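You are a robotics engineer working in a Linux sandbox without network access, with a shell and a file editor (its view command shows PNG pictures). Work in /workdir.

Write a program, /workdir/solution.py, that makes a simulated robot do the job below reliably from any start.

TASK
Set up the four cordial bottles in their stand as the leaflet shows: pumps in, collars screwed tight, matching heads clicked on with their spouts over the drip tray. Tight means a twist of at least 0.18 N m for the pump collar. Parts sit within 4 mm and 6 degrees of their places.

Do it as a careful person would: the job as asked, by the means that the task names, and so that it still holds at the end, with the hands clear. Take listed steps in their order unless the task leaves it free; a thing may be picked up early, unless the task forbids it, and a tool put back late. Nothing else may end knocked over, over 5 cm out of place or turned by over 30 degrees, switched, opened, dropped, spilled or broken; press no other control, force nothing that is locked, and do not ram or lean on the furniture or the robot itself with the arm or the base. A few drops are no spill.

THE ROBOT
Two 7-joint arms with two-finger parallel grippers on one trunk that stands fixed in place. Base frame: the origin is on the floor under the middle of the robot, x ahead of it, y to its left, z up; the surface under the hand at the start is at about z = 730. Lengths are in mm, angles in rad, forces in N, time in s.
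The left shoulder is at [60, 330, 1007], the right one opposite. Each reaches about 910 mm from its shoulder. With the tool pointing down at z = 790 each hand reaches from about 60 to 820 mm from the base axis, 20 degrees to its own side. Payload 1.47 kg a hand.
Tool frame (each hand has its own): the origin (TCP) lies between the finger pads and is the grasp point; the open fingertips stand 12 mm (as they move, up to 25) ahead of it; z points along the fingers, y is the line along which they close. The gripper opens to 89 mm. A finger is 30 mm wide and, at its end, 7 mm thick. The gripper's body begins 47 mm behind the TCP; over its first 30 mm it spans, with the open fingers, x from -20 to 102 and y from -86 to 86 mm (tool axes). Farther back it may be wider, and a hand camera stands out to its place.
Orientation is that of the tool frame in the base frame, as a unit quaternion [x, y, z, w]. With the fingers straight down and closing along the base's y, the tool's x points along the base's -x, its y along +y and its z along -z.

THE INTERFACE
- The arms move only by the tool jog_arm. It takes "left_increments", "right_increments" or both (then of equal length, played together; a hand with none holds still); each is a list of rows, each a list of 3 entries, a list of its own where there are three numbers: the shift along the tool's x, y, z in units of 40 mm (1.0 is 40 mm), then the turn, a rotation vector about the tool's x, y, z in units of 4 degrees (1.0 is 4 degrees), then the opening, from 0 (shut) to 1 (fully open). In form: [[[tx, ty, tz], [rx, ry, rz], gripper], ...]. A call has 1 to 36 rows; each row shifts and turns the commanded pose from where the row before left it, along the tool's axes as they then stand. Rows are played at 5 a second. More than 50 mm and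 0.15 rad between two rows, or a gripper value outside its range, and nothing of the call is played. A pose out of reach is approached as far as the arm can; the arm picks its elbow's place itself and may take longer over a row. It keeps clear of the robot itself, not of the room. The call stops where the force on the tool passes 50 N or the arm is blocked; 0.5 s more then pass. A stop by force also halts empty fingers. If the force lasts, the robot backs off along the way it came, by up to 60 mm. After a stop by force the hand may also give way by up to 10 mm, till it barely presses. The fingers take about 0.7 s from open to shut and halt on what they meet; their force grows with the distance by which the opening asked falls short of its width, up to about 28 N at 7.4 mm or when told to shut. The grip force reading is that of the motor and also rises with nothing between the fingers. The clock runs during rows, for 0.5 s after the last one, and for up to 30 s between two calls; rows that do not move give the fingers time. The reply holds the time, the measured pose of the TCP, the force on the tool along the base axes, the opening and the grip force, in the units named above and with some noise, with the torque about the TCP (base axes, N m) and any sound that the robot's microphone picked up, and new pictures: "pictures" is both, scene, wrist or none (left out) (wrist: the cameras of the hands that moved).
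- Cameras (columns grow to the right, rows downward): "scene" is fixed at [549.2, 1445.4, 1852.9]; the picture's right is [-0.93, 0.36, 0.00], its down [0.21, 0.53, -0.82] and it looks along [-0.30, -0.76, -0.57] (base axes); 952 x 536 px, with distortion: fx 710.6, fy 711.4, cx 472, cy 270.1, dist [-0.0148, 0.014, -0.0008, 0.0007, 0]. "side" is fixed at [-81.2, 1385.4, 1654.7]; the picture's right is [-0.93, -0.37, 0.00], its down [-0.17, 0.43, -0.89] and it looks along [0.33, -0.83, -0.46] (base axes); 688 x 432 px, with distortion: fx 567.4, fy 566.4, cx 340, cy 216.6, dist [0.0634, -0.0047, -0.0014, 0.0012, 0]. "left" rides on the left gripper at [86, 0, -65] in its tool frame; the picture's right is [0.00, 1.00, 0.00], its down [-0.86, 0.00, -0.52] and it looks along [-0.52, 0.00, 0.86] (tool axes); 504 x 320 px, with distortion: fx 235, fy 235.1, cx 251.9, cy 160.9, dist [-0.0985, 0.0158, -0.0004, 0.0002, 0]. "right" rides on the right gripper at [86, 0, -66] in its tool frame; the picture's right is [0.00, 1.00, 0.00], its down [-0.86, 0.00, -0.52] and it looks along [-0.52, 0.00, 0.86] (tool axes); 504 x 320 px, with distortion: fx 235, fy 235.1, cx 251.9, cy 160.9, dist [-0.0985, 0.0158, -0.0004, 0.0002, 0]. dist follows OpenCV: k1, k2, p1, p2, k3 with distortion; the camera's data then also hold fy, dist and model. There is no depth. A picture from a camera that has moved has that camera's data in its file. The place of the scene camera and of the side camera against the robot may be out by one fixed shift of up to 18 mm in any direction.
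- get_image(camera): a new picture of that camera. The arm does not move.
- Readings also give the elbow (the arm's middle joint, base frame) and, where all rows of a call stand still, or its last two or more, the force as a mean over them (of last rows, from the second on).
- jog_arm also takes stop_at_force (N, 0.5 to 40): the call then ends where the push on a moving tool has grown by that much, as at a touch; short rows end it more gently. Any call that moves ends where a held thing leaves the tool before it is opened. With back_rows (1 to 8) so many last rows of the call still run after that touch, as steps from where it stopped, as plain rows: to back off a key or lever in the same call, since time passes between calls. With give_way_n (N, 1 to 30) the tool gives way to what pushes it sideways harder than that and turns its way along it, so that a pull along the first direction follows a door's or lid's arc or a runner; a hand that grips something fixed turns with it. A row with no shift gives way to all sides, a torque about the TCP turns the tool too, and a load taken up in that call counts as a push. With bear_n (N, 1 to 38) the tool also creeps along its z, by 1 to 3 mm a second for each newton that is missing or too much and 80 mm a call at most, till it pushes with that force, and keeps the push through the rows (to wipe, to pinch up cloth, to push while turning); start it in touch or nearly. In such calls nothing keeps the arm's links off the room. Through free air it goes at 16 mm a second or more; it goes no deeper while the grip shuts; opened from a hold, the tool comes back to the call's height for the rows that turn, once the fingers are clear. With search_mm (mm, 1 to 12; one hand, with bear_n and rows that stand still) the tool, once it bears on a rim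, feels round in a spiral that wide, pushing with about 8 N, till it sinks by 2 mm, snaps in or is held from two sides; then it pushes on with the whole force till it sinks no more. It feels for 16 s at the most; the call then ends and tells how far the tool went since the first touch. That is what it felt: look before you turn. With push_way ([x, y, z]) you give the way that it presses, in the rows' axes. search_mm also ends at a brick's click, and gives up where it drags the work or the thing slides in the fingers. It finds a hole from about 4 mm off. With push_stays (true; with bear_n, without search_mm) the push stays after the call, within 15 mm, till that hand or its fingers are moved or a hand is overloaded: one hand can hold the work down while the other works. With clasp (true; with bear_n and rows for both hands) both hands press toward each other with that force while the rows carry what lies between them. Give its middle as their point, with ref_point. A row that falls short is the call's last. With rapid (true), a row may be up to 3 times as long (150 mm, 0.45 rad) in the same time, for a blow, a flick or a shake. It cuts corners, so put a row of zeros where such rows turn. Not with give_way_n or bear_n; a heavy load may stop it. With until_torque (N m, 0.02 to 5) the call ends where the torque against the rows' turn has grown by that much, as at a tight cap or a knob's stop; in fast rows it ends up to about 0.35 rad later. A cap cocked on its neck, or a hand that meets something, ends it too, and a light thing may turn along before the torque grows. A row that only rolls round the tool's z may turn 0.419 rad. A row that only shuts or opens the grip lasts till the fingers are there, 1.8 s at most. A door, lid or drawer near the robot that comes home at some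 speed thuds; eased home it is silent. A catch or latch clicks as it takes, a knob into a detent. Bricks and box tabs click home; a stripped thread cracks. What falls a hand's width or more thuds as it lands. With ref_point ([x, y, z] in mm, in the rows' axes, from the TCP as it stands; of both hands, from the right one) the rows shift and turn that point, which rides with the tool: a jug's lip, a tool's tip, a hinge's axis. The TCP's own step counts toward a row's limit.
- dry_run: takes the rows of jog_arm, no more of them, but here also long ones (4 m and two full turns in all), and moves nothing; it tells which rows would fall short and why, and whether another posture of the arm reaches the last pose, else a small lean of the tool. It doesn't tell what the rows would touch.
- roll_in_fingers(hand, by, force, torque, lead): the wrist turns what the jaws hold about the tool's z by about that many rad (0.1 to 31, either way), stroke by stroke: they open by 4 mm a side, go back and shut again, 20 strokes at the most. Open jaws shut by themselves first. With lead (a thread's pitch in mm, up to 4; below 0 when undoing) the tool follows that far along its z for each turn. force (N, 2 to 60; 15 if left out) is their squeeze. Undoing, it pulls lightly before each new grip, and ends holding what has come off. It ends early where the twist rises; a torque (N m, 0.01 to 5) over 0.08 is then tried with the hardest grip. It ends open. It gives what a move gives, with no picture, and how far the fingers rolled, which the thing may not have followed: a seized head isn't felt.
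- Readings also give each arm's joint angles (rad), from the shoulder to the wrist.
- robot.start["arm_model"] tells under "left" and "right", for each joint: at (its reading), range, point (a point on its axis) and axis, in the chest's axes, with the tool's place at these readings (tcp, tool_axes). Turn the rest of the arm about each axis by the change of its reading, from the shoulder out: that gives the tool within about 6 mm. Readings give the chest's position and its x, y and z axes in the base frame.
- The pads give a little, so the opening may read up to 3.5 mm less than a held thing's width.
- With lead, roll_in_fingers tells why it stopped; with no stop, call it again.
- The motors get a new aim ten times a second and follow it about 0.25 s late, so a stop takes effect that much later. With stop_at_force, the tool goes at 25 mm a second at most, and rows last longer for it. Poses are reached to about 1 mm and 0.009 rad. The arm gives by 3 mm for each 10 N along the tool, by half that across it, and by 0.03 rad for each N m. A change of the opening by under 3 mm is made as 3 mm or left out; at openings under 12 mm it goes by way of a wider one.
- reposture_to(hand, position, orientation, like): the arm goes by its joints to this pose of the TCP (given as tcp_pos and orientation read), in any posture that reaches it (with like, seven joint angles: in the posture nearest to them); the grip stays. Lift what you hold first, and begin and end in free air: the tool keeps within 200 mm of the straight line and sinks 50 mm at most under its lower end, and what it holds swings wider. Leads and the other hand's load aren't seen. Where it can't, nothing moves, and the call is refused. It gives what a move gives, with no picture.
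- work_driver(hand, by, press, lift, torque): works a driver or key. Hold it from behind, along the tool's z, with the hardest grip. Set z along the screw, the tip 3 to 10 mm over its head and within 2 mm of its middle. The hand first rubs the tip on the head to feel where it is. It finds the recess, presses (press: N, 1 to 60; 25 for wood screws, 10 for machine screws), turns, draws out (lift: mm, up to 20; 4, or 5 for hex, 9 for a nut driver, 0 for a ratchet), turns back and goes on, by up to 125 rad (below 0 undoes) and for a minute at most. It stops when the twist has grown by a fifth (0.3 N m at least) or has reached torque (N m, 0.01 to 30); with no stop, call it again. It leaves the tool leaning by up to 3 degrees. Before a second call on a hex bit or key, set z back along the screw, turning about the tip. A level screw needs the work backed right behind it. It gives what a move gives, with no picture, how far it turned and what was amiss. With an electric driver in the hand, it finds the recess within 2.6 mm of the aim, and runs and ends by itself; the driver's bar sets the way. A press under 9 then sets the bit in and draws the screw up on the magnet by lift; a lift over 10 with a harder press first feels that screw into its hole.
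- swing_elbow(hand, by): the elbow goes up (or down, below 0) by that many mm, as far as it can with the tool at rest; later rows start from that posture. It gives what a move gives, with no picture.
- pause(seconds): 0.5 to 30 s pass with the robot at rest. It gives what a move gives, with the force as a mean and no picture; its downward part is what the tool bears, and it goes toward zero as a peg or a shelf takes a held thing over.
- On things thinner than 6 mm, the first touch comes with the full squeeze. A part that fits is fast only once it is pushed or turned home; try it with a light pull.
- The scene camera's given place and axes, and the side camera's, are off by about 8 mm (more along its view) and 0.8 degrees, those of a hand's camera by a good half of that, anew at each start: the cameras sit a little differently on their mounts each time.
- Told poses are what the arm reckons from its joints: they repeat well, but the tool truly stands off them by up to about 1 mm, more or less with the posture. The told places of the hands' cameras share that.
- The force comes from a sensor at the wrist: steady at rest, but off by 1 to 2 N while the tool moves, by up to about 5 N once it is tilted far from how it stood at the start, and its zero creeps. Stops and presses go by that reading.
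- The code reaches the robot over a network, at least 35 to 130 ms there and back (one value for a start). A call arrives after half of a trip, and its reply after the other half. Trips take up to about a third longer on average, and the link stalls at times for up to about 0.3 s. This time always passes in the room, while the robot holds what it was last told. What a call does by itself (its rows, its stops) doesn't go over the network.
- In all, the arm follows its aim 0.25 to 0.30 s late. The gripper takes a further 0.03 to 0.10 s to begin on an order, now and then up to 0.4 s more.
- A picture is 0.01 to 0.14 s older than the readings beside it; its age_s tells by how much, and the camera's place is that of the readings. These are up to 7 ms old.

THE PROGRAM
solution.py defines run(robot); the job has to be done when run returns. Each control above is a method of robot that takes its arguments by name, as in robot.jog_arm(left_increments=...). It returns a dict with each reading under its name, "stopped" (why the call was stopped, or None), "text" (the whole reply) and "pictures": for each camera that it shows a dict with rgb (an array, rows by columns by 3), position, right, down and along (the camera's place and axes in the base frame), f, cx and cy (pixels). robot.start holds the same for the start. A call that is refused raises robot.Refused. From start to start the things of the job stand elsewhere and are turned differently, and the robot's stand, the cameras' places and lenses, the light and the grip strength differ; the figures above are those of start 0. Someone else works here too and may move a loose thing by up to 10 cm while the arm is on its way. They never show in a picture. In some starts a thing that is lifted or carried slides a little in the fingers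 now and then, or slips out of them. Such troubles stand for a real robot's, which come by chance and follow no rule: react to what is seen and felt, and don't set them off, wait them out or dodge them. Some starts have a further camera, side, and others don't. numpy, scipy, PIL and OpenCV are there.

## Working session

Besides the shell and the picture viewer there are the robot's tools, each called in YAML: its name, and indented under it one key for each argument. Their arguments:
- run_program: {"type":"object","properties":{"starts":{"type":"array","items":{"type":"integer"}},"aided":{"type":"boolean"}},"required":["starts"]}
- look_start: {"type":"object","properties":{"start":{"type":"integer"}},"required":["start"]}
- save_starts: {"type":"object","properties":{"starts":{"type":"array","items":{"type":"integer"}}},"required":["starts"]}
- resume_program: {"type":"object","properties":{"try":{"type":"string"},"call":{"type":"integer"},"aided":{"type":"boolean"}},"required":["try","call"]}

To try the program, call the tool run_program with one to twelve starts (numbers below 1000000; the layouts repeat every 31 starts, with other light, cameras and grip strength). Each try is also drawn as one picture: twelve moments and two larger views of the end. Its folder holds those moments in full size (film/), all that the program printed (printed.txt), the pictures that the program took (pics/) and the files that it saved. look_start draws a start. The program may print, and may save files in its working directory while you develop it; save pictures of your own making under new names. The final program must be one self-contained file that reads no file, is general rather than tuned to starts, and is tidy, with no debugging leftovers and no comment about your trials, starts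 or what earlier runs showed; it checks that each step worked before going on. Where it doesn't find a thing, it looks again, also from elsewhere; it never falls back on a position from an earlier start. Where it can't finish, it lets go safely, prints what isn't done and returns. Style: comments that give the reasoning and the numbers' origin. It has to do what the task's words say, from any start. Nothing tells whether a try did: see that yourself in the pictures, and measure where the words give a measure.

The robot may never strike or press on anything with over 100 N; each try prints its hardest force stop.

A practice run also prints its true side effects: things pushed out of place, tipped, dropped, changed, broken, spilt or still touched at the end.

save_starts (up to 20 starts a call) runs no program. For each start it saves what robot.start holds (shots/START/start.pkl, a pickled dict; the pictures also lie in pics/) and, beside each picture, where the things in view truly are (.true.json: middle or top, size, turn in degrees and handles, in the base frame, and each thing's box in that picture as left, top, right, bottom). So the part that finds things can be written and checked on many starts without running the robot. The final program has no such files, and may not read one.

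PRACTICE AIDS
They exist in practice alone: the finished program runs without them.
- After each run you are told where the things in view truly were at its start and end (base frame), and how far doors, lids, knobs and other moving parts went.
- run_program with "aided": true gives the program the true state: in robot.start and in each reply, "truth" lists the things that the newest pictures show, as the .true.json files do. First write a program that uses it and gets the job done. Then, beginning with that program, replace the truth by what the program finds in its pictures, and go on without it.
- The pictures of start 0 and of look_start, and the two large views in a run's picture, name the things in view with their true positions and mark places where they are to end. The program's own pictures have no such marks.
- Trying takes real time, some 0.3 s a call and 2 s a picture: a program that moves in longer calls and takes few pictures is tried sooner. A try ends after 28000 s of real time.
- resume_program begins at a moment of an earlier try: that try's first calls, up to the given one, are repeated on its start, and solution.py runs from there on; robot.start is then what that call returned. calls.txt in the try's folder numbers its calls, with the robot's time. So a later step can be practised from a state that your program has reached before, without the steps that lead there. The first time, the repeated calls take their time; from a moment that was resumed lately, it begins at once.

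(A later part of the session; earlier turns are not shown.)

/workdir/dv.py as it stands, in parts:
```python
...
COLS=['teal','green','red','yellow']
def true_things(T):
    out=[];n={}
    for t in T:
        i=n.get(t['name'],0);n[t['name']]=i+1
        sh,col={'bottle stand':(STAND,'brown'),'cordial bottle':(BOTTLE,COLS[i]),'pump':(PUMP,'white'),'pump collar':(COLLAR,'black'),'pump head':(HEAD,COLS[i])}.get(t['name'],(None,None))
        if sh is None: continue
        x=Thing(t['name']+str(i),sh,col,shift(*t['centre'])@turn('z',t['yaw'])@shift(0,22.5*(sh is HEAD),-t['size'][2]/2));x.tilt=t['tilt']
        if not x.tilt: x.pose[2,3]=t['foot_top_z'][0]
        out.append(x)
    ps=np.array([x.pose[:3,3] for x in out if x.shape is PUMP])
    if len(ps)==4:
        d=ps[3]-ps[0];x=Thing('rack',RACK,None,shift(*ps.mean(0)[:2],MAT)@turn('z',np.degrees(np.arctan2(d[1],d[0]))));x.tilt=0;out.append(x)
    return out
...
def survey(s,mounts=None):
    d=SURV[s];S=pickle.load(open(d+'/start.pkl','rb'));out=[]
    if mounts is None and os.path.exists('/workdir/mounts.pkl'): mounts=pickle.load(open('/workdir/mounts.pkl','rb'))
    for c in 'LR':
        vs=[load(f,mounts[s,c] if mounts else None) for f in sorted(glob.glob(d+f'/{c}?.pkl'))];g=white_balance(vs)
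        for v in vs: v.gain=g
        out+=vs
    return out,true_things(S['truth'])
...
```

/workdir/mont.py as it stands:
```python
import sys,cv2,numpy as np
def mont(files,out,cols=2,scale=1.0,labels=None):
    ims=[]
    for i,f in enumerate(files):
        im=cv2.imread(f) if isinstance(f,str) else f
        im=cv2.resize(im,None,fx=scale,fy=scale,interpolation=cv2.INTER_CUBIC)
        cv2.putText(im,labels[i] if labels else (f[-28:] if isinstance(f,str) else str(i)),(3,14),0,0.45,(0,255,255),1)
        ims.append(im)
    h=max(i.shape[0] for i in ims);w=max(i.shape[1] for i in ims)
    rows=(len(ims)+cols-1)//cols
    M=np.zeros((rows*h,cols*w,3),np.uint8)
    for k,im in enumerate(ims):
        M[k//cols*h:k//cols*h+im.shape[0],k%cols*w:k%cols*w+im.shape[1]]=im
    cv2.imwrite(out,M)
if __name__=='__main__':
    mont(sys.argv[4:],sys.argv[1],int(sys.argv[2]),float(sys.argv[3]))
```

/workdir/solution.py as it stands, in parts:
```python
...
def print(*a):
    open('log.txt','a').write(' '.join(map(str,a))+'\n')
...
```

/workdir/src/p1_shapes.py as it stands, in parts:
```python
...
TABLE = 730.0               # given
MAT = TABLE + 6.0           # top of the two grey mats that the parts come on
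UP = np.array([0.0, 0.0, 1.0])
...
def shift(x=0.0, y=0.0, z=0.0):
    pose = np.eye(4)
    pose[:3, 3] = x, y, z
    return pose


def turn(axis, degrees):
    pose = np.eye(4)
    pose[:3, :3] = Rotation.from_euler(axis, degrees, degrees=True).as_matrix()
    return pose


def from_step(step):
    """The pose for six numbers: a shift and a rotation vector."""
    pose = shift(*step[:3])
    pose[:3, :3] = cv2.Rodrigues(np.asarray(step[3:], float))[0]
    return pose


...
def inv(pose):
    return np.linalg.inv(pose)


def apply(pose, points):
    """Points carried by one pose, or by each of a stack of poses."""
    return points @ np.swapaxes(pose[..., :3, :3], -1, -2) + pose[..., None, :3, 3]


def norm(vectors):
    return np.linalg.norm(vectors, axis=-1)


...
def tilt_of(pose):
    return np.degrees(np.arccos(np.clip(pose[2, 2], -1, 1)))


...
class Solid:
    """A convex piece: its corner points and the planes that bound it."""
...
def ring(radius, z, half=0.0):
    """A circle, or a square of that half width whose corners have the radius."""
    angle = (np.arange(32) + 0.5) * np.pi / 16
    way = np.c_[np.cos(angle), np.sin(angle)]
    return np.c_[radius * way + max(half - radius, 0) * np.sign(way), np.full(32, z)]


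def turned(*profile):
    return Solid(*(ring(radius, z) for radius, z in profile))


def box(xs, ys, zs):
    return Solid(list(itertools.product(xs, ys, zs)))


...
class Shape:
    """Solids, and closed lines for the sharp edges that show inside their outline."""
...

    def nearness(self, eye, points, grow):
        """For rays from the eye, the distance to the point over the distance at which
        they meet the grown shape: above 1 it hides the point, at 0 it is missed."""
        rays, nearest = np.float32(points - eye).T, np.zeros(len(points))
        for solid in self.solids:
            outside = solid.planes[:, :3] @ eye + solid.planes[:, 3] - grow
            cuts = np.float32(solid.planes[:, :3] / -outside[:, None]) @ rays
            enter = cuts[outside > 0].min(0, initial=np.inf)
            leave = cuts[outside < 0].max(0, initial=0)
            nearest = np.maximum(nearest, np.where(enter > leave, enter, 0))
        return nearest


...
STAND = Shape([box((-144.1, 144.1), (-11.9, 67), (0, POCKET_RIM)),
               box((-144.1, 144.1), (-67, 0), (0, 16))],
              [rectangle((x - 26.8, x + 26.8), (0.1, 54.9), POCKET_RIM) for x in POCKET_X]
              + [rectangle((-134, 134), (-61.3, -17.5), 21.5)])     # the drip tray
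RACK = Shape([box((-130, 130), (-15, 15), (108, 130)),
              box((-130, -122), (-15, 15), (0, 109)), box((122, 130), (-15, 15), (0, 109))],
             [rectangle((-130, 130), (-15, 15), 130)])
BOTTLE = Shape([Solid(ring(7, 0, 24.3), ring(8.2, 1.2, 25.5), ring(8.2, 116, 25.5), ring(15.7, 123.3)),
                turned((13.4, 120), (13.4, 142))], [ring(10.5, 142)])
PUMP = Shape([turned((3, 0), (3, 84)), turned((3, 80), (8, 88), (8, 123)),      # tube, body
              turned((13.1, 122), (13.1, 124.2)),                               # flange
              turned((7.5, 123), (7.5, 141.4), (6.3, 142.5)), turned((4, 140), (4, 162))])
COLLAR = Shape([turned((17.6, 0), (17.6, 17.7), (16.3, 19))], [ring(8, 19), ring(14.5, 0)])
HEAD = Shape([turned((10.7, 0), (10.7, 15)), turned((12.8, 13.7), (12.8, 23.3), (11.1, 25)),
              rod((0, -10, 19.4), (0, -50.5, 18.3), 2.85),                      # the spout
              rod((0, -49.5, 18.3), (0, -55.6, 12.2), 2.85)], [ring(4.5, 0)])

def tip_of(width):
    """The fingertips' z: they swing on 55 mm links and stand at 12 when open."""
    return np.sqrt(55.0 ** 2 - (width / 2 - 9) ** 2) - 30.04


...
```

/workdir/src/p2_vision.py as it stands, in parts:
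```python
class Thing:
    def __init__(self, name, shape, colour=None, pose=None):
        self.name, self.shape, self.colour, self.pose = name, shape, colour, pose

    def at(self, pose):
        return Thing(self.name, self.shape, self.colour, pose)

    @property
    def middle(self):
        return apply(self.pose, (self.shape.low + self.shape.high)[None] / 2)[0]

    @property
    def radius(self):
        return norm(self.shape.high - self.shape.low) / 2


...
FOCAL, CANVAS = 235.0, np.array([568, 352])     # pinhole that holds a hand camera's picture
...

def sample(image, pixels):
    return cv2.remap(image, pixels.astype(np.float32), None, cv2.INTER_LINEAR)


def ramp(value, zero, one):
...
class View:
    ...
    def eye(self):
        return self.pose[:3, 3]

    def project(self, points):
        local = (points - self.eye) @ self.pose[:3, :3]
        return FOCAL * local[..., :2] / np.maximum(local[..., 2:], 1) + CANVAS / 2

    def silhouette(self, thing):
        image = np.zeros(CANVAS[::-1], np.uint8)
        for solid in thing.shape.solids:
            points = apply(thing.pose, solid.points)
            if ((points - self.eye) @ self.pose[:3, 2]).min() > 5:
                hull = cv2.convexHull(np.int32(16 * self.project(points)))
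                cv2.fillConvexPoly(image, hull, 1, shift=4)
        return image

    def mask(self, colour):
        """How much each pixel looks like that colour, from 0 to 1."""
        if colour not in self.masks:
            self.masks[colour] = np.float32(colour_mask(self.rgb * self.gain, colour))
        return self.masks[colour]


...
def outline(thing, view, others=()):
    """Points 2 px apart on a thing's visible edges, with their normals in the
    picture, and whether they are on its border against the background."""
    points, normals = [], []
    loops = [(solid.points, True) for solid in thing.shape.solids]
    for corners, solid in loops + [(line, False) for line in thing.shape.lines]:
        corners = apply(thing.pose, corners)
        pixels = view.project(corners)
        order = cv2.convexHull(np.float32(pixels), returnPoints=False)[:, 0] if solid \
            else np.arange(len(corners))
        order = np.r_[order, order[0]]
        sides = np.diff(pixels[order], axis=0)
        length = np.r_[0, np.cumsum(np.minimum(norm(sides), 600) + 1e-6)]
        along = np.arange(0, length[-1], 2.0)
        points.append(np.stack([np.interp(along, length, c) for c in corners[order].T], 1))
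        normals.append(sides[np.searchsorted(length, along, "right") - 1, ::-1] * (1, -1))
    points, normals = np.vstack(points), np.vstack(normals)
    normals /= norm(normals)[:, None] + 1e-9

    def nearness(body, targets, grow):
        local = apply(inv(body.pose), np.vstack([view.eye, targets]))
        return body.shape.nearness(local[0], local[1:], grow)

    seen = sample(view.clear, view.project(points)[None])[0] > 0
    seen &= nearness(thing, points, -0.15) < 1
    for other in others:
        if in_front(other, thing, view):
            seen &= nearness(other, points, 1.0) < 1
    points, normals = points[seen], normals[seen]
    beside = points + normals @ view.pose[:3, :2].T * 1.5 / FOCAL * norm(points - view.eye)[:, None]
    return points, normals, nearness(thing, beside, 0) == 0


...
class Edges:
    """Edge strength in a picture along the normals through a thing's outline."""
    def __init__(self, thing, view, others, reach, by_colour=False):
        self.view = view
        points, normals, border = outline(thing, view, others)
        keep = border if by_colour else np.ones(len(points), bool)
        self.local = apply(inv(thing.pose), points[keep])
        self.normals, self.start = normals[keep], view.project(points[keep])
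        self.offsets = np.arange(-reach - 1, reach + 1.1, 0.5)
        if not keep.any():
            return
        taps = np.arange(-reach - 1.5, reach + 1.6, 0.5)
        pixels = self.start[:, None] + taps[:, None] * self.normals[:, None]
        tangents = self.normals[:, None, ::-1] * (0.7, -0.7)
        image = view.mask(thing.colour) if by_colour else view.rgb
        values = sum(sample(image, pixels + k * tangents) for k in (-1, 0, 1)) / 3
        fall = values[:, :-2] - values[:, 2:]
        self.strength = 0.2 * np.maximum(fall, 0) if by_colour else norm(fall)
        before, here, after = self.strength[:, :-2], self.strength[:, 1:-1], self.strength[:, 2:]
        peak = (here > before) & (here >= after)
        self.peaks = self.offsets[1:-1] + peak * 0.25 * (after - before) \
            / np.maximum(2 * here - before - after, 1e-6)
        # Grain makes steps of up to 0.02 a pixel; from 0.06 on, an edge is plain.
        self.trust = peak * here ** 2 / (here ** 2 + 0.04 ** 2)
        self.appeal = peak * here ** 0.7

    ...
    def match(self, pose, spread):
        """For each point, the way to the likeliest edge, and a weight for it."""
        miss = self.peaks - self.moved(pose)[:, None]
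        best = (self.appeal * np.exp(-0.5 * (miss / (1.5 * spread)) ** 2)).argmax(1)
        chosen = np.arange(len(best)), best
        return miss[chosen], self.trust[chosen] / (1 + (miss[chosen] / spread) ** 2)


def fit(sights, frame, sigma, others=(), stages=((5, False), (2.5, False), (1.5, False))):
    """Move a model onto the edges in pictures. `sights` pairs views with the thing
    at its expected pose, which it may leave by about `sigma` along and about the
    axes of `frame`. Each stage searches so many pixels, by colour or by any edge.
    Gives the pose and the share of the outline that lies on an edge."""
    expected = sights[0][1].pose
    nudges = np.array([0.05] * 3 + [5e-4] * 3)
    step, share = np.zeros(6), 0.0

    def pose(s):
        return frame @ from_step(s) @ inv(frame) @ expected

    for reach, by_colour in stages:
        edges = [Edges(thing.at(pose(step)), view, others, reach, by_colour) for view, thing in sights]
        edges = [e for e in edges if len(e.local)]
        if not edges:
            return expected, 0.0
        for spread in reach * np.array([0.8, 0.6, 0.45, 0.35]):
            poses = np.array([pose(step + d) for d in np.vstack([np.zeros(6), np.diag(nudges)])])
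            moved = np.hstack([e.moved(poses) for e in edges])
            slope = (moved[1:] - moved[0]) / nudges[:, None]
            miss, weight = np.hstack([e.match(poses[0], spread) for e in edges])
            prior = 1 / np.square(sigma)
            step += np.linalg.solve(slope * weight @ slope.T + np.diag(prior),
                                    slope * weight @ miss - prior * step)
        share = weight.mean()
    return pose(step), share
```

```bash
cd /workdir && python - <<'E'
s=open('src/p1_shapes.py').read()
s=s.replace('''BOTTLE = Shape(''','''LEAFLET = Shape([Solid(apply(shift(z=4) @ turn("x", -32), box((-213, 213), (0, 4), (0, 310)).points))])
BOTTLE = Shape(''')
s=s.replace('''

def tip_of''','''

def resting(shape, *turns):
    """Poses in which a shape, so turned, rests midway between table and mat height."""
    return [shift(z=TABLE + 3 - apply(t, shape.points)[:, 2].min()) @ t for t in turns]


RESTS = {
    STAND: [shift(z=TABLE)], LEAFLET: [shift(z=TABLE)], RACK: [shift(z=MAT)],
    BOTTLE: resting(BOTTLE, shift(), turn("x", 90)),
    PUMP: [shift(z=MAT + 8)] + resting(PUMP, turn("x", 85.3)),      # in the rack, or lying
    COLLAR: resting(COLLAR, shift(), turn("y", 180), turn("y", 90)),
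    HEAD: resting(HEAD, shift(), turn("y", 180), turn("yx", (82, 10)), turn("yx", (-82, 10)))}


def tip_of''')
open('src/p1_shapes.py','w').write(s)
s=open('src/p2_vision.py').read()
s=s.replace('''    def mask(self''','''    def depth(self, things):
        """The distance from the camera to the nearest of the things, for each pixel."""
        image = np.full(CANVAS[::-1], 1e4, np.float32)
        for thing in things:
            rows, columns = np.nonzero(self.silhouette(thing))
            rays = np.c_[np.c_[columns, rows] - CANVAS / 2, np.full(len(rows), FOCAL)]
            near = thing.nearness(self.eye, apply(self.pose, rays / norm(rays)[:, None]), 1.0)
            image[rows, columns] = np.minimum(image[rows, columns], 1 / (near + 1e-4))
        return image

    def mask(self''')
s=s.replace('''    def nearness(body, targets, grow):
        local = apply(inv(body.pose), np.vstack([view.eye, targets]))
        return body.shape.nearness(local[0], local[1:], grow)

''','')
s=s.replace('nearness(thing, points, -0.15)','thing.nearness(view.eye, points, -0.15)').replace('nearness(other, points, 1.0)','other.nearness(view.eye, points, 1.0)').replace('nearness(thing, beside, 0)','thing.nearness(view.eye, beside, 0)')
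s=s.replace('''    @property
    def middle''','''    def nearness(self, eye, points, grow):
        local = apply(inv(self.pose), np.vstack([eye, points]))
        return self.shape.nearness(local[0], local[1:], grow)

    @property
    def middle''')
i=s.index('def fit(')
s=s[:i]+'''def fit(sights, frame, sigma, others=(), reach=8):
    """Move a model onto the edges in pictures. `sights` pairs views with the thing
    at its expected pose, which it may leave by about `sigma` along and about the
    axes of `frame`. The search narrows from `reach` pixels: first to the border of
    the thing's colour, which is hard to mistake, then to the sharp edges."""
    expected = sights[0][1].pose
    nudges = np.array([0.05] * 3 + [5e-4] * 3)
    step, prior = np.zeros(6), 1 / np.square(sigma)

    def pose(s):
        return frame @ from_step(s) @ inv(frame) @ expected

    for pixels in (r for r in (30, 20, 13, 8, 4, 2, 1.2) if r <= reach):
        edges = [Edges(thing.at(pose(step)), view, others, pixels, pixels > 2) for view, thing in sights]
        edges = [e for e in edges if len(e.local)]
        for spread in pixels * np.array([0.8, 0.6, 0.45, 0.35]) if edges else ():
            poses = np.array([pose(step + d) for d in np.vstack([np.zeros(6), np.diag(nudges)])])
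            moved = np.hstack([e.moved(poses) for e in edges])
            slope = (moved[1:] - moved[0]) / nudges[:, None]
            miss, weight = np.hstack([e.match(poses[0], spread) for e in edges])
            step += np.linalg.solve(slope * weight @ slope.T + np.diag(prior),
                                    slope * weight @ miss - prior * step)
    return pose(step)


def agreement(thing, views, others=()):
    """From 0 to 1, how much of the outline lies on edges and on its colour's border.
    Twenty points are counted as missed, so that a mere glimpse proves little."""
    shares = []
    for by_colour, spread in ((False, 0.8), (True, 1.3)):
        edges = [Edges(thing, view, others, 2, by_colour) for view in views]
        shares.append(np.hstack([np.zeros(20)] + [e.match(thing.pose, spread)[1]
                                                  for e in edges if len(e.local)]).mean())
    return np.sqrt(shares[0] * shares[1])


def settle(thing, views, others, reach=8):
    """Fit a thing that lies about. Small parts may be tipped on a mat's edge, which
    makes 11 degrees or more; a fit within 6 degrees of a plain rest is levelled."""
    loose = len(RESTS[thing.shape]) > 1
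    if loose:
        thing = thing.at(fit([(v, thing) for v in views], shift(*thing.middle),
                             (15, 15, 3, 0.1, 0.1, 0.3), others, reach))
    upward = max((rest[2, :3] for rest in RESTS[thing.shape]), key=lambda up: up @ thing.pose[2, :3])
    level = Rotation.align_vectors([UP], [thing.pose[:3, :3] @ upward])[0].as_rotvec()
    if norm(level) < np.radians(6):
        frame = shift(*thing.middle)
        thing = thing.at(frame @ from_step(np.r_[0, 0, 0, level]) @ inv(frame) @ thing.pose)
        thing.pose = fit([(v, thing) for v in views], frame, (15, 15, 1.5, 1e-4, 1e-4, 0.3),
                         others, 2 if loose else reach)
    return thing


# ---------------------------------------------------------------- searching

CELL = 4.0
GRID = np.stack(np.meshgrid(np.arange(180, 1140, CELL), np.arange(-760, 800, CELL), indexing="ij"), -1)


@functools.lru_cache(None)
def probes(shape, rest):
    """Points in a resting shape (weight above 0) and beside it (below 0)."""
    thing, random = Thing("", shape, pose=RESTS[shape][rest]), np.random.default_rng(0)
    if shape is RACK:           # grey on grey: known by the edges of its bar alone
        edge = [(x, y, 130) for x in range(-130, 131, 10) for y in (-15, 15)]
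        inner = np.array(edge + [(x, y, 130) for x in (-130, 130) for y in (-8, -4, 0, 4, 8)])
        inner, outer = (apply(thing.pose, p) for p in (
            inner, np.vstack([inner * (1.07, 1.6, 1), inner * (0.93, 0.4, 1)])))
    else:
        inner = apply(thing.pose, np.vstack([
            random.dirichlet(np.full(len(s.points), 2 / len(s.points)), 60 // len(shape.solids)) @ s.points
            for s in shape.solids]))
        seen = thing.nearness(1e4 * UP, inner + 12 * UP, 0) < 1     # only what shows from above
        inner, angle = inner[seen], random.uniform(0, 2 * np.pi, seen.sum())
        outer = inner.copy()
        for _ in range(200):
            outer += 2 * np.c_[np.cos(angle), np.sin(angle), 0 * angle] \\
                * (thing.nearness(1e4 * UP, outer, 6) > 0)[:, None]
    return inner, outer


def search(thing, views, others, wanted=1):
    """Find things of this look anywhere on the table; gives (agreement, pose), best first.
    The pictures vote on a grid for the colour. Each way of resting is swept over the
    votes at all turns, and the best few places are then fitted and judged."""
    depths = [np.where(view.clear, view.depth(others), 0) for view in views]

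    @functools.lru_cache(None)
    def votes(z):
        points = np.float32(np.insert(GRID, 2, z, -1))
        total, count = 0, 0.5   # half a vote against, so that barely seen places lose
        for view, depth in zip(views, depths):
            pixels = view.project(points)
            seen = sample(depth, pixels) > norm(points - view.eye) - 6
            total, count = total + seen * sample(view.mask(thing.colour), pixels), count + seen
        return [np.pad(np.float32((total + doubt) / count), 75, constant_values=2 * doubt)
                for doubt in (0, 0.5)]

    def mean_vote(points, layer):
        return sum(votes(int(z * CELL))[layer][75 + i:75 + i + len(GRID), 75 + j:75 + j + GRID.shape[1]]
                   for i, j, z in np.int32(np.round(points / CELL))) / len(points)

    found = []
    for number, rest in enumerate(RESTS[thing.shape]):
        inner, outer = probes(thing.shape, number)
        span = norm(inner[:, :2] - inner[:, :2].mean(0)).max()
        centre = shift(*-inner[:, :2].mean(0))
        best, yaws = np.full(GRID.shape[:2], -9.0), np.zeros(GRID.shape[:2])
        for yaw in np.arange(0, 360, np.degrees(2 * CELL / span)):
            spin = turn("z", yaw) @ centre
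            score = mean_vote(apply(spin, inner), 0) - mean_vote(apply(spin, outer), 1)
            yaws[score > best] = yaw
            best = np.maximum(best, score)
        for _ in range(wanted + 2):
            cell = np.unravel_index(best.argmax(), best.shape)
            if best[cell] < 0.02:
                break
            guess = thing.at(shift(*GRID[cell]) @ turn("z", yaws[cell]) @ centre @ rest)
            guess = settle(guess, views, others)
            found.append((agreement(guess, views, others), guess.pose, best[cell], number))
            best[norm(GRID - GRID[cell]) < 25] = -9
    return sorted(found, key=lambda entry: -entry[0])
'''
open('src/p2_vision.py','w').write(s)
E
sed -i "s/x=Thing('rack',RACK,None,/x=Thing('rack',RACK,'edge',/" dv.py
cat > t1.py <<'E'
from dv import *
for s in map(int,sys.argv[1:]):
    vs,T=survey(s);known=[]
    for name,sh,col,n in [('stand',STAND,'brown',1),('rack',RACK,'edge',1),('leaf',LEAFLET,'white',1)]+[('bot',BOTTLE,c,1) for c in COLS]+[('pump',PUMP,'white',4)]+[('head',HEAD,c,1) for c in COLS]+[('col',COLLAR,'black',4)]:
        t0=time.time();t=Thing(name,sh,col);F=search(t,vs,known,n);tr=[x for x in T if x.shape is sh and x.colour==col];row=''
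        for a,P,b,r in F[:n*2+2]:
            e=min([norm(t.at(P).middle-x.middle) for x in tr],default=-1);row+=' | %.2f v%.2f r%d e%.0f t%.0f'%(a,b,r,e,tilt_of(P))
        k=0
        for a,P,b,r in F:
            if k<n and all(norm(t.at(P).middle-x.middle)>20 for x in known if x.shape is sh): known.append(t.at(P));k+=1
        print(s,name,col[:1],'%.0fs'%(time.time()-t0),row,flush=True)
E
python t1.py 10
```

```text
10 stand b 1s  | 0.23 v0.55 r0 e30 t0 | 0.16 v0.50 r0 e64 t0 | 0.13 v0.47 r0 e58 t0
10 rack e 1s  | 0.53 v0.26 r0 e2 t0 | 0.35 v0.22 r0 e39 t0 | 0.29 v0.17 r0 e92 t0
10 leaf w 3s 
10 bot t 1s  | 0.49 v0.57 r0 e3 t0 | 0.49 v0.28 r0 e3 t0 | 0.22 v0.36 r0 e16 t0 | 0.22 v0.32 r1 e64 t92
10 bot g 1s  | 0.57 v0.53 r0 e2 t0 | 0.57 v0.42 r0 e2 t0 | 0.24 v0.29 r1 e66 t90 | 0.12 v0.30 r1 e906 t100
10 bot r 1s  | 0.64 v0.54 r0 e3 t0 | 0.35 v0.40 r0 e4 t0 | 0.13 v0.37 r1 e556 t101 | 0.13 v0.36 r1 e62 t90
10 bot y 1s  | 0.58 v0.24 r0 e1 t0 | 0.58 v0.61 r0 e1 t0 | 0.58 v0.26 r0 e2 t0 | 0.15 v0.35 r1 e480 t100
10 pump w 2s  | 0.30 v0.19 r1 e379 t85 | 0.29 v0.22 r1 e331 t85 | 0.25 v0.17 r1 e401 t85 | 0.24 v0.23 r1 e322 t85 | 0.22 v0.17 r1 e366 t79 | 0.22 v0.17 r1 e464 t85 | 0.10 v0.11 r0 e37 t0 | 0.09 v0.11 r0 e465 t8 | 0.08 v0.17 r0 e475 t6 | 0.08 v0.10 r0 e281 t7
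10 head t 2s  | 0.56 v0.59 r0 e5 t0 | 0.47 v0.42 r1 e3 t173 | 0.39 v0.37 r3 e5 t73 | 0.38 v0.41 r2 e6 t72
10 head g 1s  | 0.58 v0.45 r0 e4 t0 | 0.39 v0.31 r2 e3 t87 | 0.37 v0.32 r3 e5 t79 | 0.31 v0.29 r0 e27 t0
10 head r 1s  | 0.61 v0.52 r0 e3 t0 | 0.52 v0.57 r1 e2 t180 | 0.40 v0.51 r3 e3 t87 | 0.38 v0.52 r2 e5 t89
10 head y 2s  | 0.60 v0.53 r0 e-1 t0 | 0.47 v0.43 r2 e-1 t71 | 0.46 v0.44 r1 e-1 t166 | 0.46 v0.41 r3 e-1 t62
10 col b 2s  | 0.54 v0.56 r0 e4 t11 | 0.53 v0.41 r0 e3 t0 | 0.52 v0.38 r0 e3 t0 | 0.51 v0.26 r1 e4 t167 | 0.51 v0.66 r1 e5 t167 | 0.50 v0.46 r1 e4 t180 | 0.49 v0.44 r1 e4 t180 | 0.44 v0.52 r1 e4 t174 | 0.40 v0.30 r2 e2 t81 | 0.40 v0.40 r0 e3 t0<string>:132: RuntimeWarning: divide by zero encountered in divide
<string>:132: RuntimeWarning: invalid value encountered in divide
```

```bash
cd /workdir && python - <<'E'
s=open('src/p1_shapes.py').read()
i=s.index('def resting');j=s.index('def tip_of')
s=s[:i]+'''def resting(shape, turned_by, span):
    """A way to rest, midway between table and mat height, and the span of yaws that differ."""
    return shift(z=TABLE + 3 - apply(turned_by, shape.points)[:, 2].min()) @ turned_by, span


RESTS = {
    STAND: [(shift(z=TABLE), 360)], LEAFLET: [(shift(z=TABLE), 360)], RACK: [(shift(z=MAT), 180)],
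    BOTTLE: [resting(BOTTLE, shift(), 90), resting(BOTTLE, turn("x", 90), 360)],
    PUMP: [(shift(z=MAT + 8), 1), resting(PUMP, turn("x", 85.3), 360)],     # in the rack, or lying
    COLLAR: [resting(COLLAR, turn("y", a), span) for a, span in ((0, 1), (180, 1), (90, 360))],
    HEAD: [resting(HEAD, turn("yx", a), 360) for a in ((0, 0), (180, 0), (82, 10), (-82, 10))]}


'''+s[j:]
s=s.replace("solid.planes[:, 3] - grow","solid.planes[:, 3] - grow + 1e-5")
open('src/p1_shapes.py','w').write(s)
s=open('src/p2_vision.py').read()
s=s.replace("for rest in RESTS[thing.shape]), key","for rest, _ in RESTS[thing.shape]), key")
i=s.index('@functools.lru_cache(None)\ndef probes');j=s.index('def search')
s=s[:i]+'''@functools.lru_cache(None)
def probes(shape, number):
    """Points in a resting shape and points beside it, as seen from above."""
    rest = RESTS[shape][number][0]
    if shape is RACK:           # grey on grey: known by the edges of its bar alone
        edge = np.array([(x, y, 130) for x in range(-130, 131, 10) for y in (-15, 15)]
                        + [(x, y, 130) for x in (-130, 130) for y in range(-12, 13, 3)])
        return apply(rest, edge), apply(rest, np.vstack([edge * (1.07, 1.6, 1), edge * (0.93, 0.4, 1)]))
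    # The stand's tray is not brown, and a pump's thin tube hardly shows.
    solids = {STAND: shape.solids[:1], PUMP: shape.solids[2 - number:]}.get(shape, shape.solids)
    thing, random = Thing("", Shape(solids), pose=rest), np.random.default_rng(0)
    inner = apply(rest, np.vstack([random.dirichlet(np.full(len(s.points), 2 / len(s.points)),
                                                    48 // len(solids)) @ s.points for s in solids]))
    angle = 2.4 * np.arange(len(inner))

    def walked_out(grow):
        points = inner.copy()
        for _ in range(450):
            within = thing.nearness(1e5 * UP, points, grow) > 0
            points[within, :2] += np.c_[np.cos(angle), np.sin(angle)][within]
        return points

    return np.vstack([inner, walked_out(-1.9)]), walked_out(6)


'''+s[j:]
i=s.index('        return [np.pad(')
s=s[:i]+'''        return (np.pad(np.float32(total / count), 75),
                np.pad(np.float32((total + 0.5) / count) ** 2, 75, constant_values=1))

    def mean_vote(points, layer):
        return sum(votes(int(z * CELL))[layer][75 + i:75 + i + len(GRID), 75 + j:75 + j + GRID.shape[1]]
                   for i, j, z in np.int32(np.round(points / CELL))) / len(points)

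    found = []
    for number, (rest, span) in enumerate(RESTS[thing.shape]):
        inner, outer = probes(thing.shape, number)
        middle = inner[:, :2].mean(0)
        peaks = []
        for yaw in np.arange(0, span, np.degrees(2 * CELL / norm(inner[:, :2] - middle).max())):
            spin = turn("z", yaw) @ shift(*-middle)
            score = mean_vote(apply(spin, inner), 0) - np.sqrt(mean_vote(apply(spin, outer), 1))
            for _ in range(wanted + 2):
                i, j = np.unravel_index(score.argmax(), score.shape)
                peaks.append((score[i, j], shift(*GRID[i, j]) @ spin))
                cv2.circle(score, (j, i), 6, -9, -1)
        tried = []
        for vote, place in sorted(peaks, key=lambda peak: -peak[0]):
            points = apply(place, inner)
            if len(tried) < wanted + 3 and all(norm(points - p).mean() > 25 for p in tried):
                tried.append(points)
                guess = settle(thing.at(place @ rest), views, others, 13 if thing.radius > 100 else 8)
                found.append((agreement(guess, views, others), guess.pose, vote, number))
    return sorted(found, key=lambda entry: -entry[0])
'''
open('src/p2_vision.py','w').write(s)
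E
python t1.py 10 | cut -c1-260 | grep -v "bot [tg]\|head [tr]"
```

```text
10 stand b 1s  | 0.56 v0.24 r0 e3 t0 | 0.56 v0.15 r0 e3 t0 | 0.27 v0.17 r0 e63 t0 | 0.18 v0.13 r0 e85 t0
10 rack e 1s  | 0.53 v0.17 r0 e2 t0 | 0.35 v0.13 r0 e28 t0 | 0.24 v0.09 r0 e96 t0 | 0.13 v0.02 r0 e168 t0
10 leaf w 3s  | 0.11 v-0.04 r0 e-1 t0 | 0.09 v-0.04 r0 e-1 t0 | 0.06 v-0.05 r0 e-1 t0 | 0.03 v-0.05 r0 e-1 t0
10 bot r 2s  | 0.63 v-0.02 r0 e3 t0 | 0.63 v0.22 r0 e3 t0 | 0.33 v0.03 r0 e6 t7 | 0.23 v0.22 r1 e69 t90
10 bot y 2s  | 0.58 v0.29 r0 e2 t0 | 0.38 v0.01 r0 e4 t0 | 0.32 v0.01 r0 e9 t0 | 0.29 v0.05 r0 e6 t0
10 pump w 2s  | 0.30 v0.15 r1 e379 t85 | 0.29 v0.12 r1 e330 t85 | 0.24 v0.12 r1 e280 t85 | 0.23 v0.11 r1 e366 t79 | 0.23 v0.14 r1 e249 t85 | 0.21 v0.12 r1 e314 t85 | 0.17 v0.12 r1 e454 t85 | 0.09 v0.03 r0 e565 t0 | 0.09 v0.09 r0 e465 t9 | 0.08 v0.05 r0 e302 t1
10 head g 2s  | 0.26 v0.03 r0 e559 t8 | 0.23 v0.02 r0 e40 t0 | 0.22 v-0.00 r3 e561 t82 | 0.22 v-0.00 r2 e567 t82
10 head y 2s  | 0.46 v0.24 r0 e-1 t0 | 0.45 v0.21 r1 e-1 t180 | 0.43 v0.20 r3 e-1 t82 | 0.40 v0.15 r2 e-1 t82
10 col b 2s  | 0.46 v0.21 r1 e5 t180 | 0.45 v0.20 r0 e6 t0 | 0.38 v0.12 r2 e10 t90 | 0.35 v0.08 r0 e4 t0 | 0.30 v0.09 r1 e2 t180 | 0.22 v0.01 r2 e9 t83 | 0.16 v0.01 r2 e315 t99 | 0.13 v0.02 r2 e392 t90 | 0.12 v0.03 r2 e350 t81 | 0.12 v0.00 r2 e505 t90
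```

```bash
cd /workdir && cat > g1.py <<'E'
from dv import *
ims=[]
for s,names in ((10,('L1','R2','R5','R4')),(3,('R2','R5')),(26,('R3','L3'))):
    vs,T=survey(s)
    for v in vs:
        if v.name in names: ims+=[np.uint8(255*np.clip(v.rgb*v.gain,0,1))[::-1,::-1,::-1].copy(),cv2.applyColorMap(np.uint8(255*v.mask('white')*v.clear),cv2.COLORMAP_JET)[::-1,::-1].copy()]
mont(ims,'v/m1.png',4,0.8)
for s in (10,3,26,17,29):
    vs,T=survey(s);print([round(agreement(settle(t,vs,[T[-1]],2),vs,[T[-1]]),2) for t in T if t.shape is PUMP])
E
python g1.py
```

```text
[np.float64(0.38), np.float64(0.37), np.float64(0.36), np.float64(0.27)]
[np.float64(0.36), np.float64(0.35), np.float64(0.32), np.float64(0.37)]
[np.float64(0.38), np.float64(0.34), np.float64(0.38), np.float64(0.4)]
[np.float64(0.32), np.float64(0.34), np.float64(0.32), np.float64(0.33)]
[np.float64(0.32), np.float64(0.31), np.float64(0.34), np.float64(0.26)]
```

View /workdir/v/m1.png

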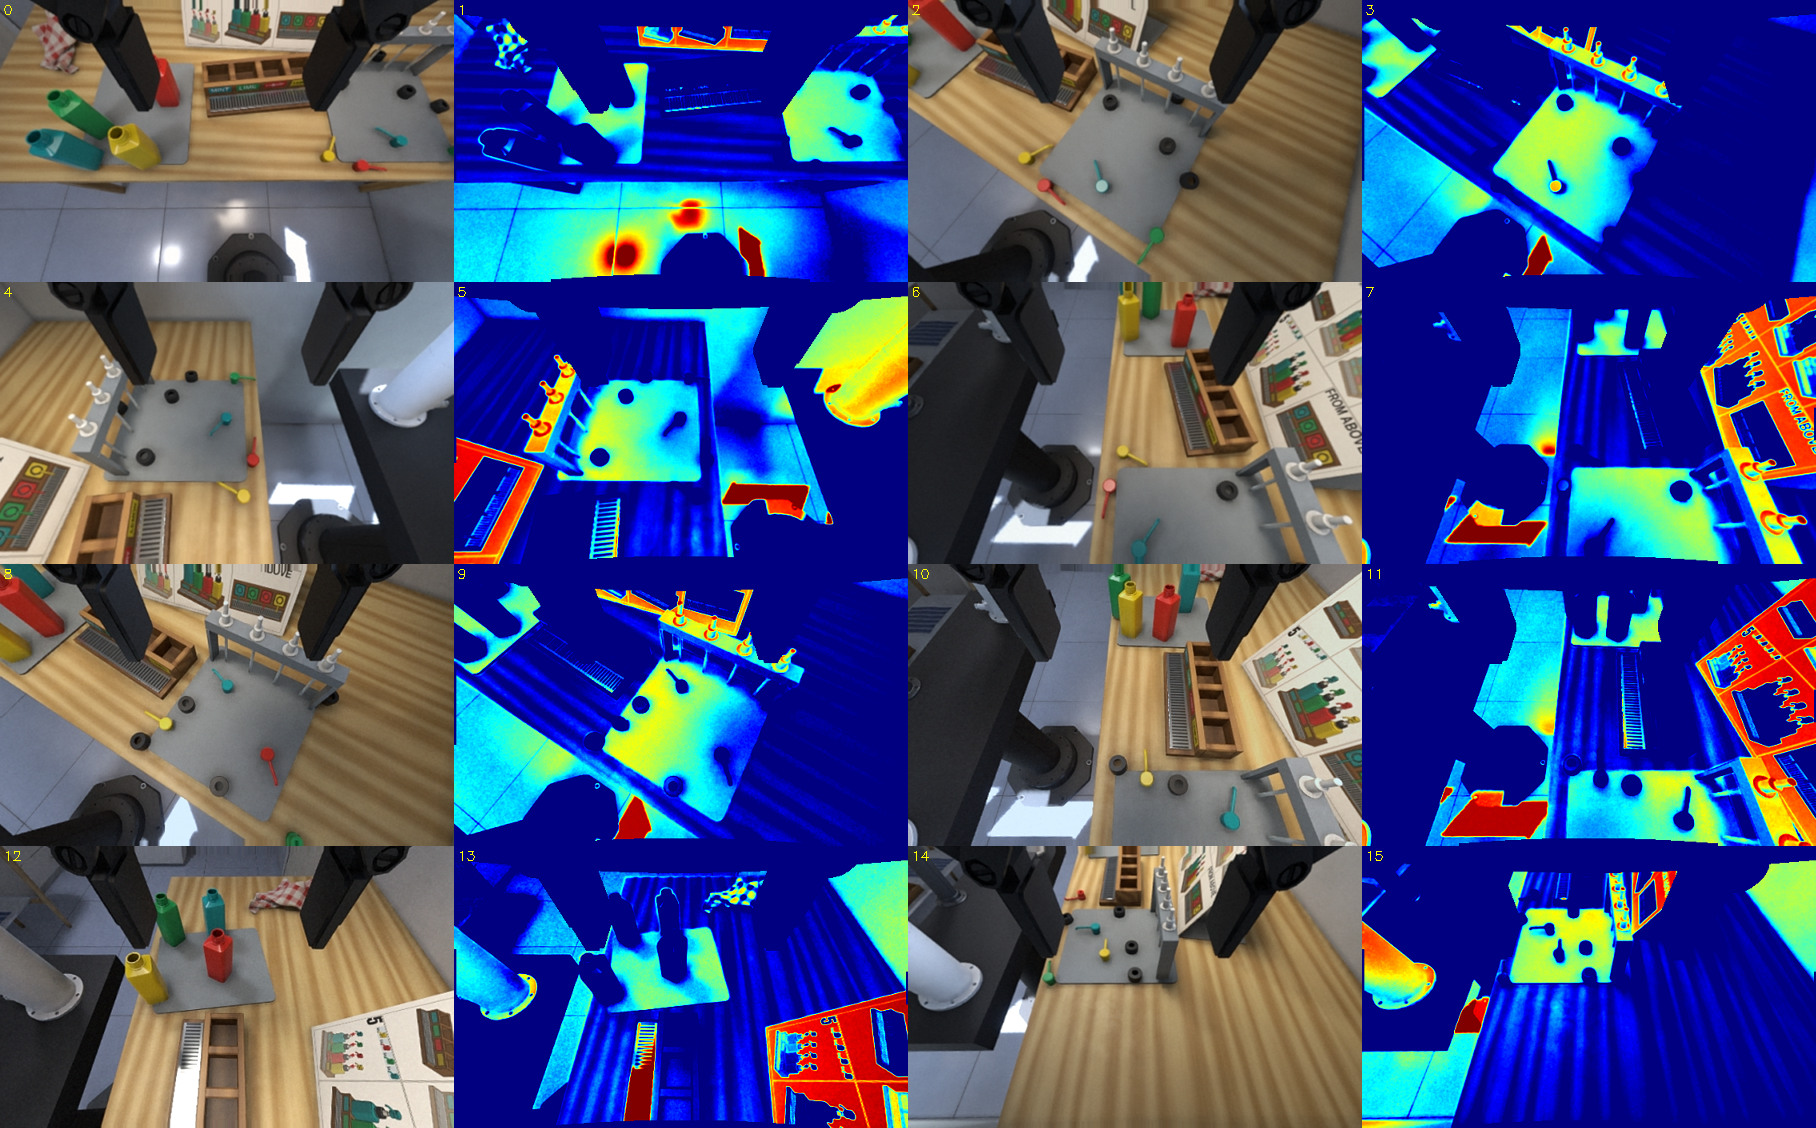

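```bash
cd /workdir && python - <<'E'
s=open('src/p1_shapes.py').read()
s=s.replace("turned((4, 140), (4, 162))])","turned((4, 140), (4, 162))],\n             [ring(4, 162), ring(7, 142.2)])")
s=s.replace("RACK = Shape(","SLOT_X = (-93, -31, 31, 93)         # where the rack holds the pumps, 8 above its foot\nRACK = Shape(")
open('src/p1_shapes.py','w').write(s)
s=open('src/p2_vision.py').read()
s=s.replace('''    # The stand's tray is not''','''    if shape is LEAFLET:        # only its margin is plain white
        margin = np.array([(x, 0, -150) for x in range(-200, 201, 16)]
                          + [(x, 0, z) for x in (-207, 207) for z in range(-140, 0, 14)])
        return [apply(rest @ LEAFLET_LEAN @ shift(z=156), margin * scale) for scale in (1, 1.08)]
    # The stand's tray is not''')
s=s.replace("(total + 0.5) / count) ** 2","(total + 0.25) / count) ** 2")
s=s.replace('''        edges = [Edges(thing.at(pose(step)), view, others, pixels, pixels > 2) for view, thing in sights]''','''        edges = [Edges(thing.at(pose(step)), view, others, pixels, pixels > 2) for view, thing in sights]''')
s=s.replace('''        points, normals, border = outline(thing, view, others)
''','''        points, normals, border = outline(thing, view, others)
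        by_colour = by_colour and thing.colour not in ("edge", "white")
''')
i=s.index('def agreement');j=s.index('def settle')
s=s[:i]+'''def agreement(thing, views, others=()):
    """From 0 to 1, how much of the outline lies on edges and on its colour's border.
    A match on one side only, as along a mat's edge, is discounted, and twenty points
    count as missed, so that a mere glimpse proves little."""
    product = 1.0
    for by_colour, spread in ((False, 0.8), (True, 1.3)):
        matched, count = 0.0, 20
        for edges in (Edges(thing, view, others, 2, by_colour) for view in views):
            if len(edges.local):
                weight = edges.match(thing.pose, spread)[1]
                matched += max(weight.sum() - norm((weight - weight.mean()) @ edges.normals), 0)
                count += len(weight)
        product *= matched / count
    return np.sqrt(product)


'''+s[j:]
open('src/p2_vision.py','w').write(s)
s=open('src/p1_shapes.py').read()
s=s.replace('''LEAFLET = Shape([Solid(apply(shift(z=4) @ turn("x", -32), box''','''LEAFLET_LEAN = shift(z=4) @ turn("x", -32)
LEAFLET = Shape([Solid(apply(LEAFLET_LEAN, box''')
open('src/p1_shapes.py','w').write(s)
E
cat > t1.py <<'E'
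from dv import *
for s in map(int,sys.argv[1:]):
    vs,T=survey(s);known=[];row=''
    for name,sh,col,n in [('S',STAND,'brown',1),('R',RACK,'edge',1),('L',LEAFLET,'white',1)]+[('b',BOTTLE,c,1) for c in COLS]+[('p',PUMP,'white',0)]+[('h',HEAD,c,1) for c in COLS]+[('c',COLLAR,'black',4)]:
        t0=time.time();t=Thing(name,sh,col)
        if sh is PUMP:
            for x in SLOT_X:
                p=settle(t.at(known[1].pose@shift(x,0,8)),vs,known,2);row+=' p%d'%(100*agreement(p,vs,known));known.append(p)
        F=search(t,vs,known,n);tr=[x for x in T if x.shape is sh and x.colour==col]
        k=0
        for a,P,b,r in F:
            if all(norm(t.at(P).middle-x.middle)>25 for x in known if x.shape is sh):
                e=min([norm(t.at(P).middle-x.middle) for x in tr],default=-1)
                if k<n: known.append(t.at(P));k+=1;row+=' %s%d'%(name,100*a)+('!e%d'%e if e>6 else '')+('/t%d'%tilt_of(P) if tilt_of(P)>3 else '')
                else: row+='(%d)'%(100*a);break
    print(s,row,flush=True);pickle.dump([(k.name,k.colour,k.pose) for k in known],open(f'v/known{s}.pkl','wb'))
E
(python t1.py 0 3 4 6 7 9 10 14 16 > o1 & python t1.py 17 18 21 22 24 26 28 29 30 > o2; wait; cat o1 o2)
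```

```text
Traceback (most recent call last):
  File "/workdir/t1.py", line 8, in <module>
    p=settle(t.at(known[1].pose@shift(x,0,8)),vs,known,2);row+=' p%d'%(100*agreement(p,vs,known));known.append(p)
  File "<string>", line 250, in settle
  File "<string>", line 217, in fit
  File "<string>", line 170, in __init__
  File "<string>", line 147, in outline
  File "<string>", line 30, in sample
cv2.error: OpenCV(4.12.0) /io/opencv/modules/imgproc/src/imgwarp.cpp:1713: error: (-215:Assertion failed) dst.cols < SHRT_MAX && dst.rows < SHRT_MAX && src.cols < SHRT_MAX && src.rows < SHRT_MAX in function 'remap'

Traceback (most recent call last):
  File "/workdir/t1.py", line 8, in <module>
    p=settle(t.at(known[1].pose@shift(x,0,8)),vs,known,2);row+=' p%d'%(100*agreement(p,vs,known));known.append(p)
  File "<string>", line 250, in settle
  File "<string>", line 217, in fit
  File "<string>", line 170, in __init__
  File "<string>", line 147, in outline
  File "<string>", line 30, in sample
cv2.error: OpenCV(4.12.0) /io/opencv/modules/imgproc/src/imgwarp.cpp:1713: error: (-215:Assertion failed) dst.cols < SHRT_MAX && dst.rows < SHRT_MAX && src.cols < SHRT_MAX && src.rows < SHRT_MAX in function 'remap'
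```

```bash
cd /workdir && python - <<'E'
s=open('src/p1_shapes.py').read()
s=s.replace('''LEAFLET = Shape([Solid(apply(LEAFLET_LEAN, box((-213, 213), (0, 4), (0, 310)).points))])''','''LEAFLET = Shape([Solid(apply(LEAFLET_LEAN, box(     # many points, as some may be behind a camera
    np.linspace(-213, 213, 9), (0, 4), np.linspace(0, 310, 8)).points))])''')
open('src/p1_shapes.py','w').write(s)
s=open('src/p2_vision.py').read()
s=s.replace('''    def silhouette(''','''    def ahead(self, points):
        """Those of the points that lie well in front of the camera."""
        return points[(points - self.eye) @ self.pose[:3, 2] > 0.2 * norm(points - self.eye)]

    def silhouette(''')
s=s.replace('''            points = apply(thing.pose, solid.points)
            if ((points - self.eye) @ self.pose[:3, 2]).min() > 5:''','''            points = self.ahead(apply(thing.pose, solid.points))
            if len(points):''')
s=s.replace('''    points, normals = [], []
''','''    points, normals = [view.eye[None] + view.pose[:3, 0] * 1e3], [np.ones((1, 2))]
''')
s=s.replace('''        corners = apply(thing.pose, corners)
        pixels''','''        corners = view.ahead(apply(thing.pose, corners))
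        if len(corners) < 4:
            continue
        pixels''').replace("np.minimum(norm(sides), 600) + 1e-6","norm(sides) + 1e-6")
s=s.replace('''    points, normals = [view.eye[None] + view.pose[:3, 0] * 1e3], [np.ones((1, 2))]
''','''    points, normals = [np.zeros((0, 3))], [np.zeros((0, 2))]
''').replace('''def sample(image, pixels):
''','''def sample(image, pixels):
    if not pixels.size:
        return np.zeros(pixels.shape[:2] + image.shape[2:])
''')
open('src/p2_vision.py','w').write(s)
E
(python t1.py 0 3 4 6 7 9 10 14 16 > o1 & python t1.py 17 18 21 22 24 26 28 29 30 > o2; wait; cat o1 o2)
```

```text
0  S55!e7(35) R53(40) L55(38) b9!e723/t99(8) b23!e53/t90(9) b56!e8(23) b50!e6(31) p57 p57 p60 p57(25) h40(18) h54!e8(26) h53!e7(29) h46(29) c48/t11 c47!e7 c41!e6 c32!e6(15)
3  S52(19) R62(44) L48(33) b45(14) b52(17) b63(13) b53(12) p58 p60 p61 p63(23) h51(31) h57/t179(35) h62(34) h50(28) c48 c45/t9 c45 c45/t8(9)
4  S57(31) R67(47) L52(37) b47(17) b47(8) b62(9) b60(11) p66 p64 p66 p68(25) h58(31) h59/t15(34) h63(37) h53(31) c58 c55 c55 c54/t11(22)
6  S52(17) R52(37) L52(38) b55(13) b43(9) b65(13) b67(13) p53 p49 p50 p48(23) h50(29) h44(27) h50(30) h42(26) c44 c42/t11 c36/t179 c32(6)
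17  S56(22) R61(44) L58(38) b55(16) b63(13) b53(13) b57(16) p54 p57 p60 p63(32) h52(34) h52(28) h58(36) h46(28) c56 c56 c54 c54(19)
18  S50(25) R52(37) L40(23) b40/t9(9) b48(9) b52(9) b51(11) p52 p51 p48 p50(21) h42(24) h48(24) h58(28) h46(29) c43 c39 c38 c35(17)
21  S52(21) R64(44) L51(21) b40/t89(13) b58(19) b56(15) b51(10) p57 p61 p57 p66(14) h51(31) h56(33) h61(35) h53(30) c56 c55 c53 c51/t10(18)
22  S47(17) R50(29) L46(28) b58(21) b56(11) b26!e10/t8(11) b42(17) p55 p55 p54 p55(23) h53(31) h50/t179(35) h53!e6(32) h50(30) c50/t11 c44 c44 c43(17)
24  S53(14) R62(42) L38(23) b58(15) b52(10) b67(15) b57(10) p65 p62 p63 p64(39) h59(33) h55(29) h55(29) h55(30) c51 c51/t12 c49/t15 c45(19)
26  S57(24) R60(40) L44(26) b59(9) b60(16) b72(18) b61(17) p59 p59 p56 p61(33) h56(34) h57(32) h58/t179(37) h59(31) c56/t13 c51 c49 c47(19)
28  S57(23) R66(46) L46(26) b54(12) b57(9) b55(12) b60(11) p63 p64 p67 p65(39) h55(31) h57(26) h64(37) h59(35) c61/t11 c52 c51/t172 c44(18)
29  S39(17) R54(37) L36(29) b39(12) b49(12) b46(13) b44(11) p47 p51 p55 p61(21) h31(21) h42(26) h47(26) h44/t6(24) c44/t171 c40/t13 c37 c35(17)
30  S40(17) R45(35) L37(23) b52(14) b49(12) b57(16) b45(10) p55 p49 p47 p49(24) h47(24) h45(26) h51(28) h42(25) c40 c39 c34 c33(24)Traceback (most recent call last):
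  File "/workdir/t1.py", line 3, in <module>
    vs,T=survey(s);known=[];row=''
         ~~~~~~^^^
  File "/workdir/dv.py", line 46, in survey
    vs=[load(f,mounts[s,c] if mounts else None) for f in sorted(glob.glob(d+f'/{c}?.pkl'))];g=white_balance(vs)
                                                                                              ~~~~~~~~~~~~~^^^^
  File "<string>", line 129, in white_balance
    return _quantile_unchecked(
        a, q, axis, out, overwrite_input, method, keepdims, weights)
    return _ureduce(a,
                    func=_quantile_ureduce_func,
    ...<5 lines>...
                    overwrite_input=overwrite_input,
                    method=method)
    r = func(a, **kwargs)
    result = _quantile(arr,
                       quantiles=q,
    ...<2 lines>...
                       out=out,
                       weights=wgt)
    slices_having_nans = np.isnan(arr[-1, ...])
                                  ~~~^^^^^^^^^
IndexError: index -1 is out of bounds for axis 0 with size 0
```

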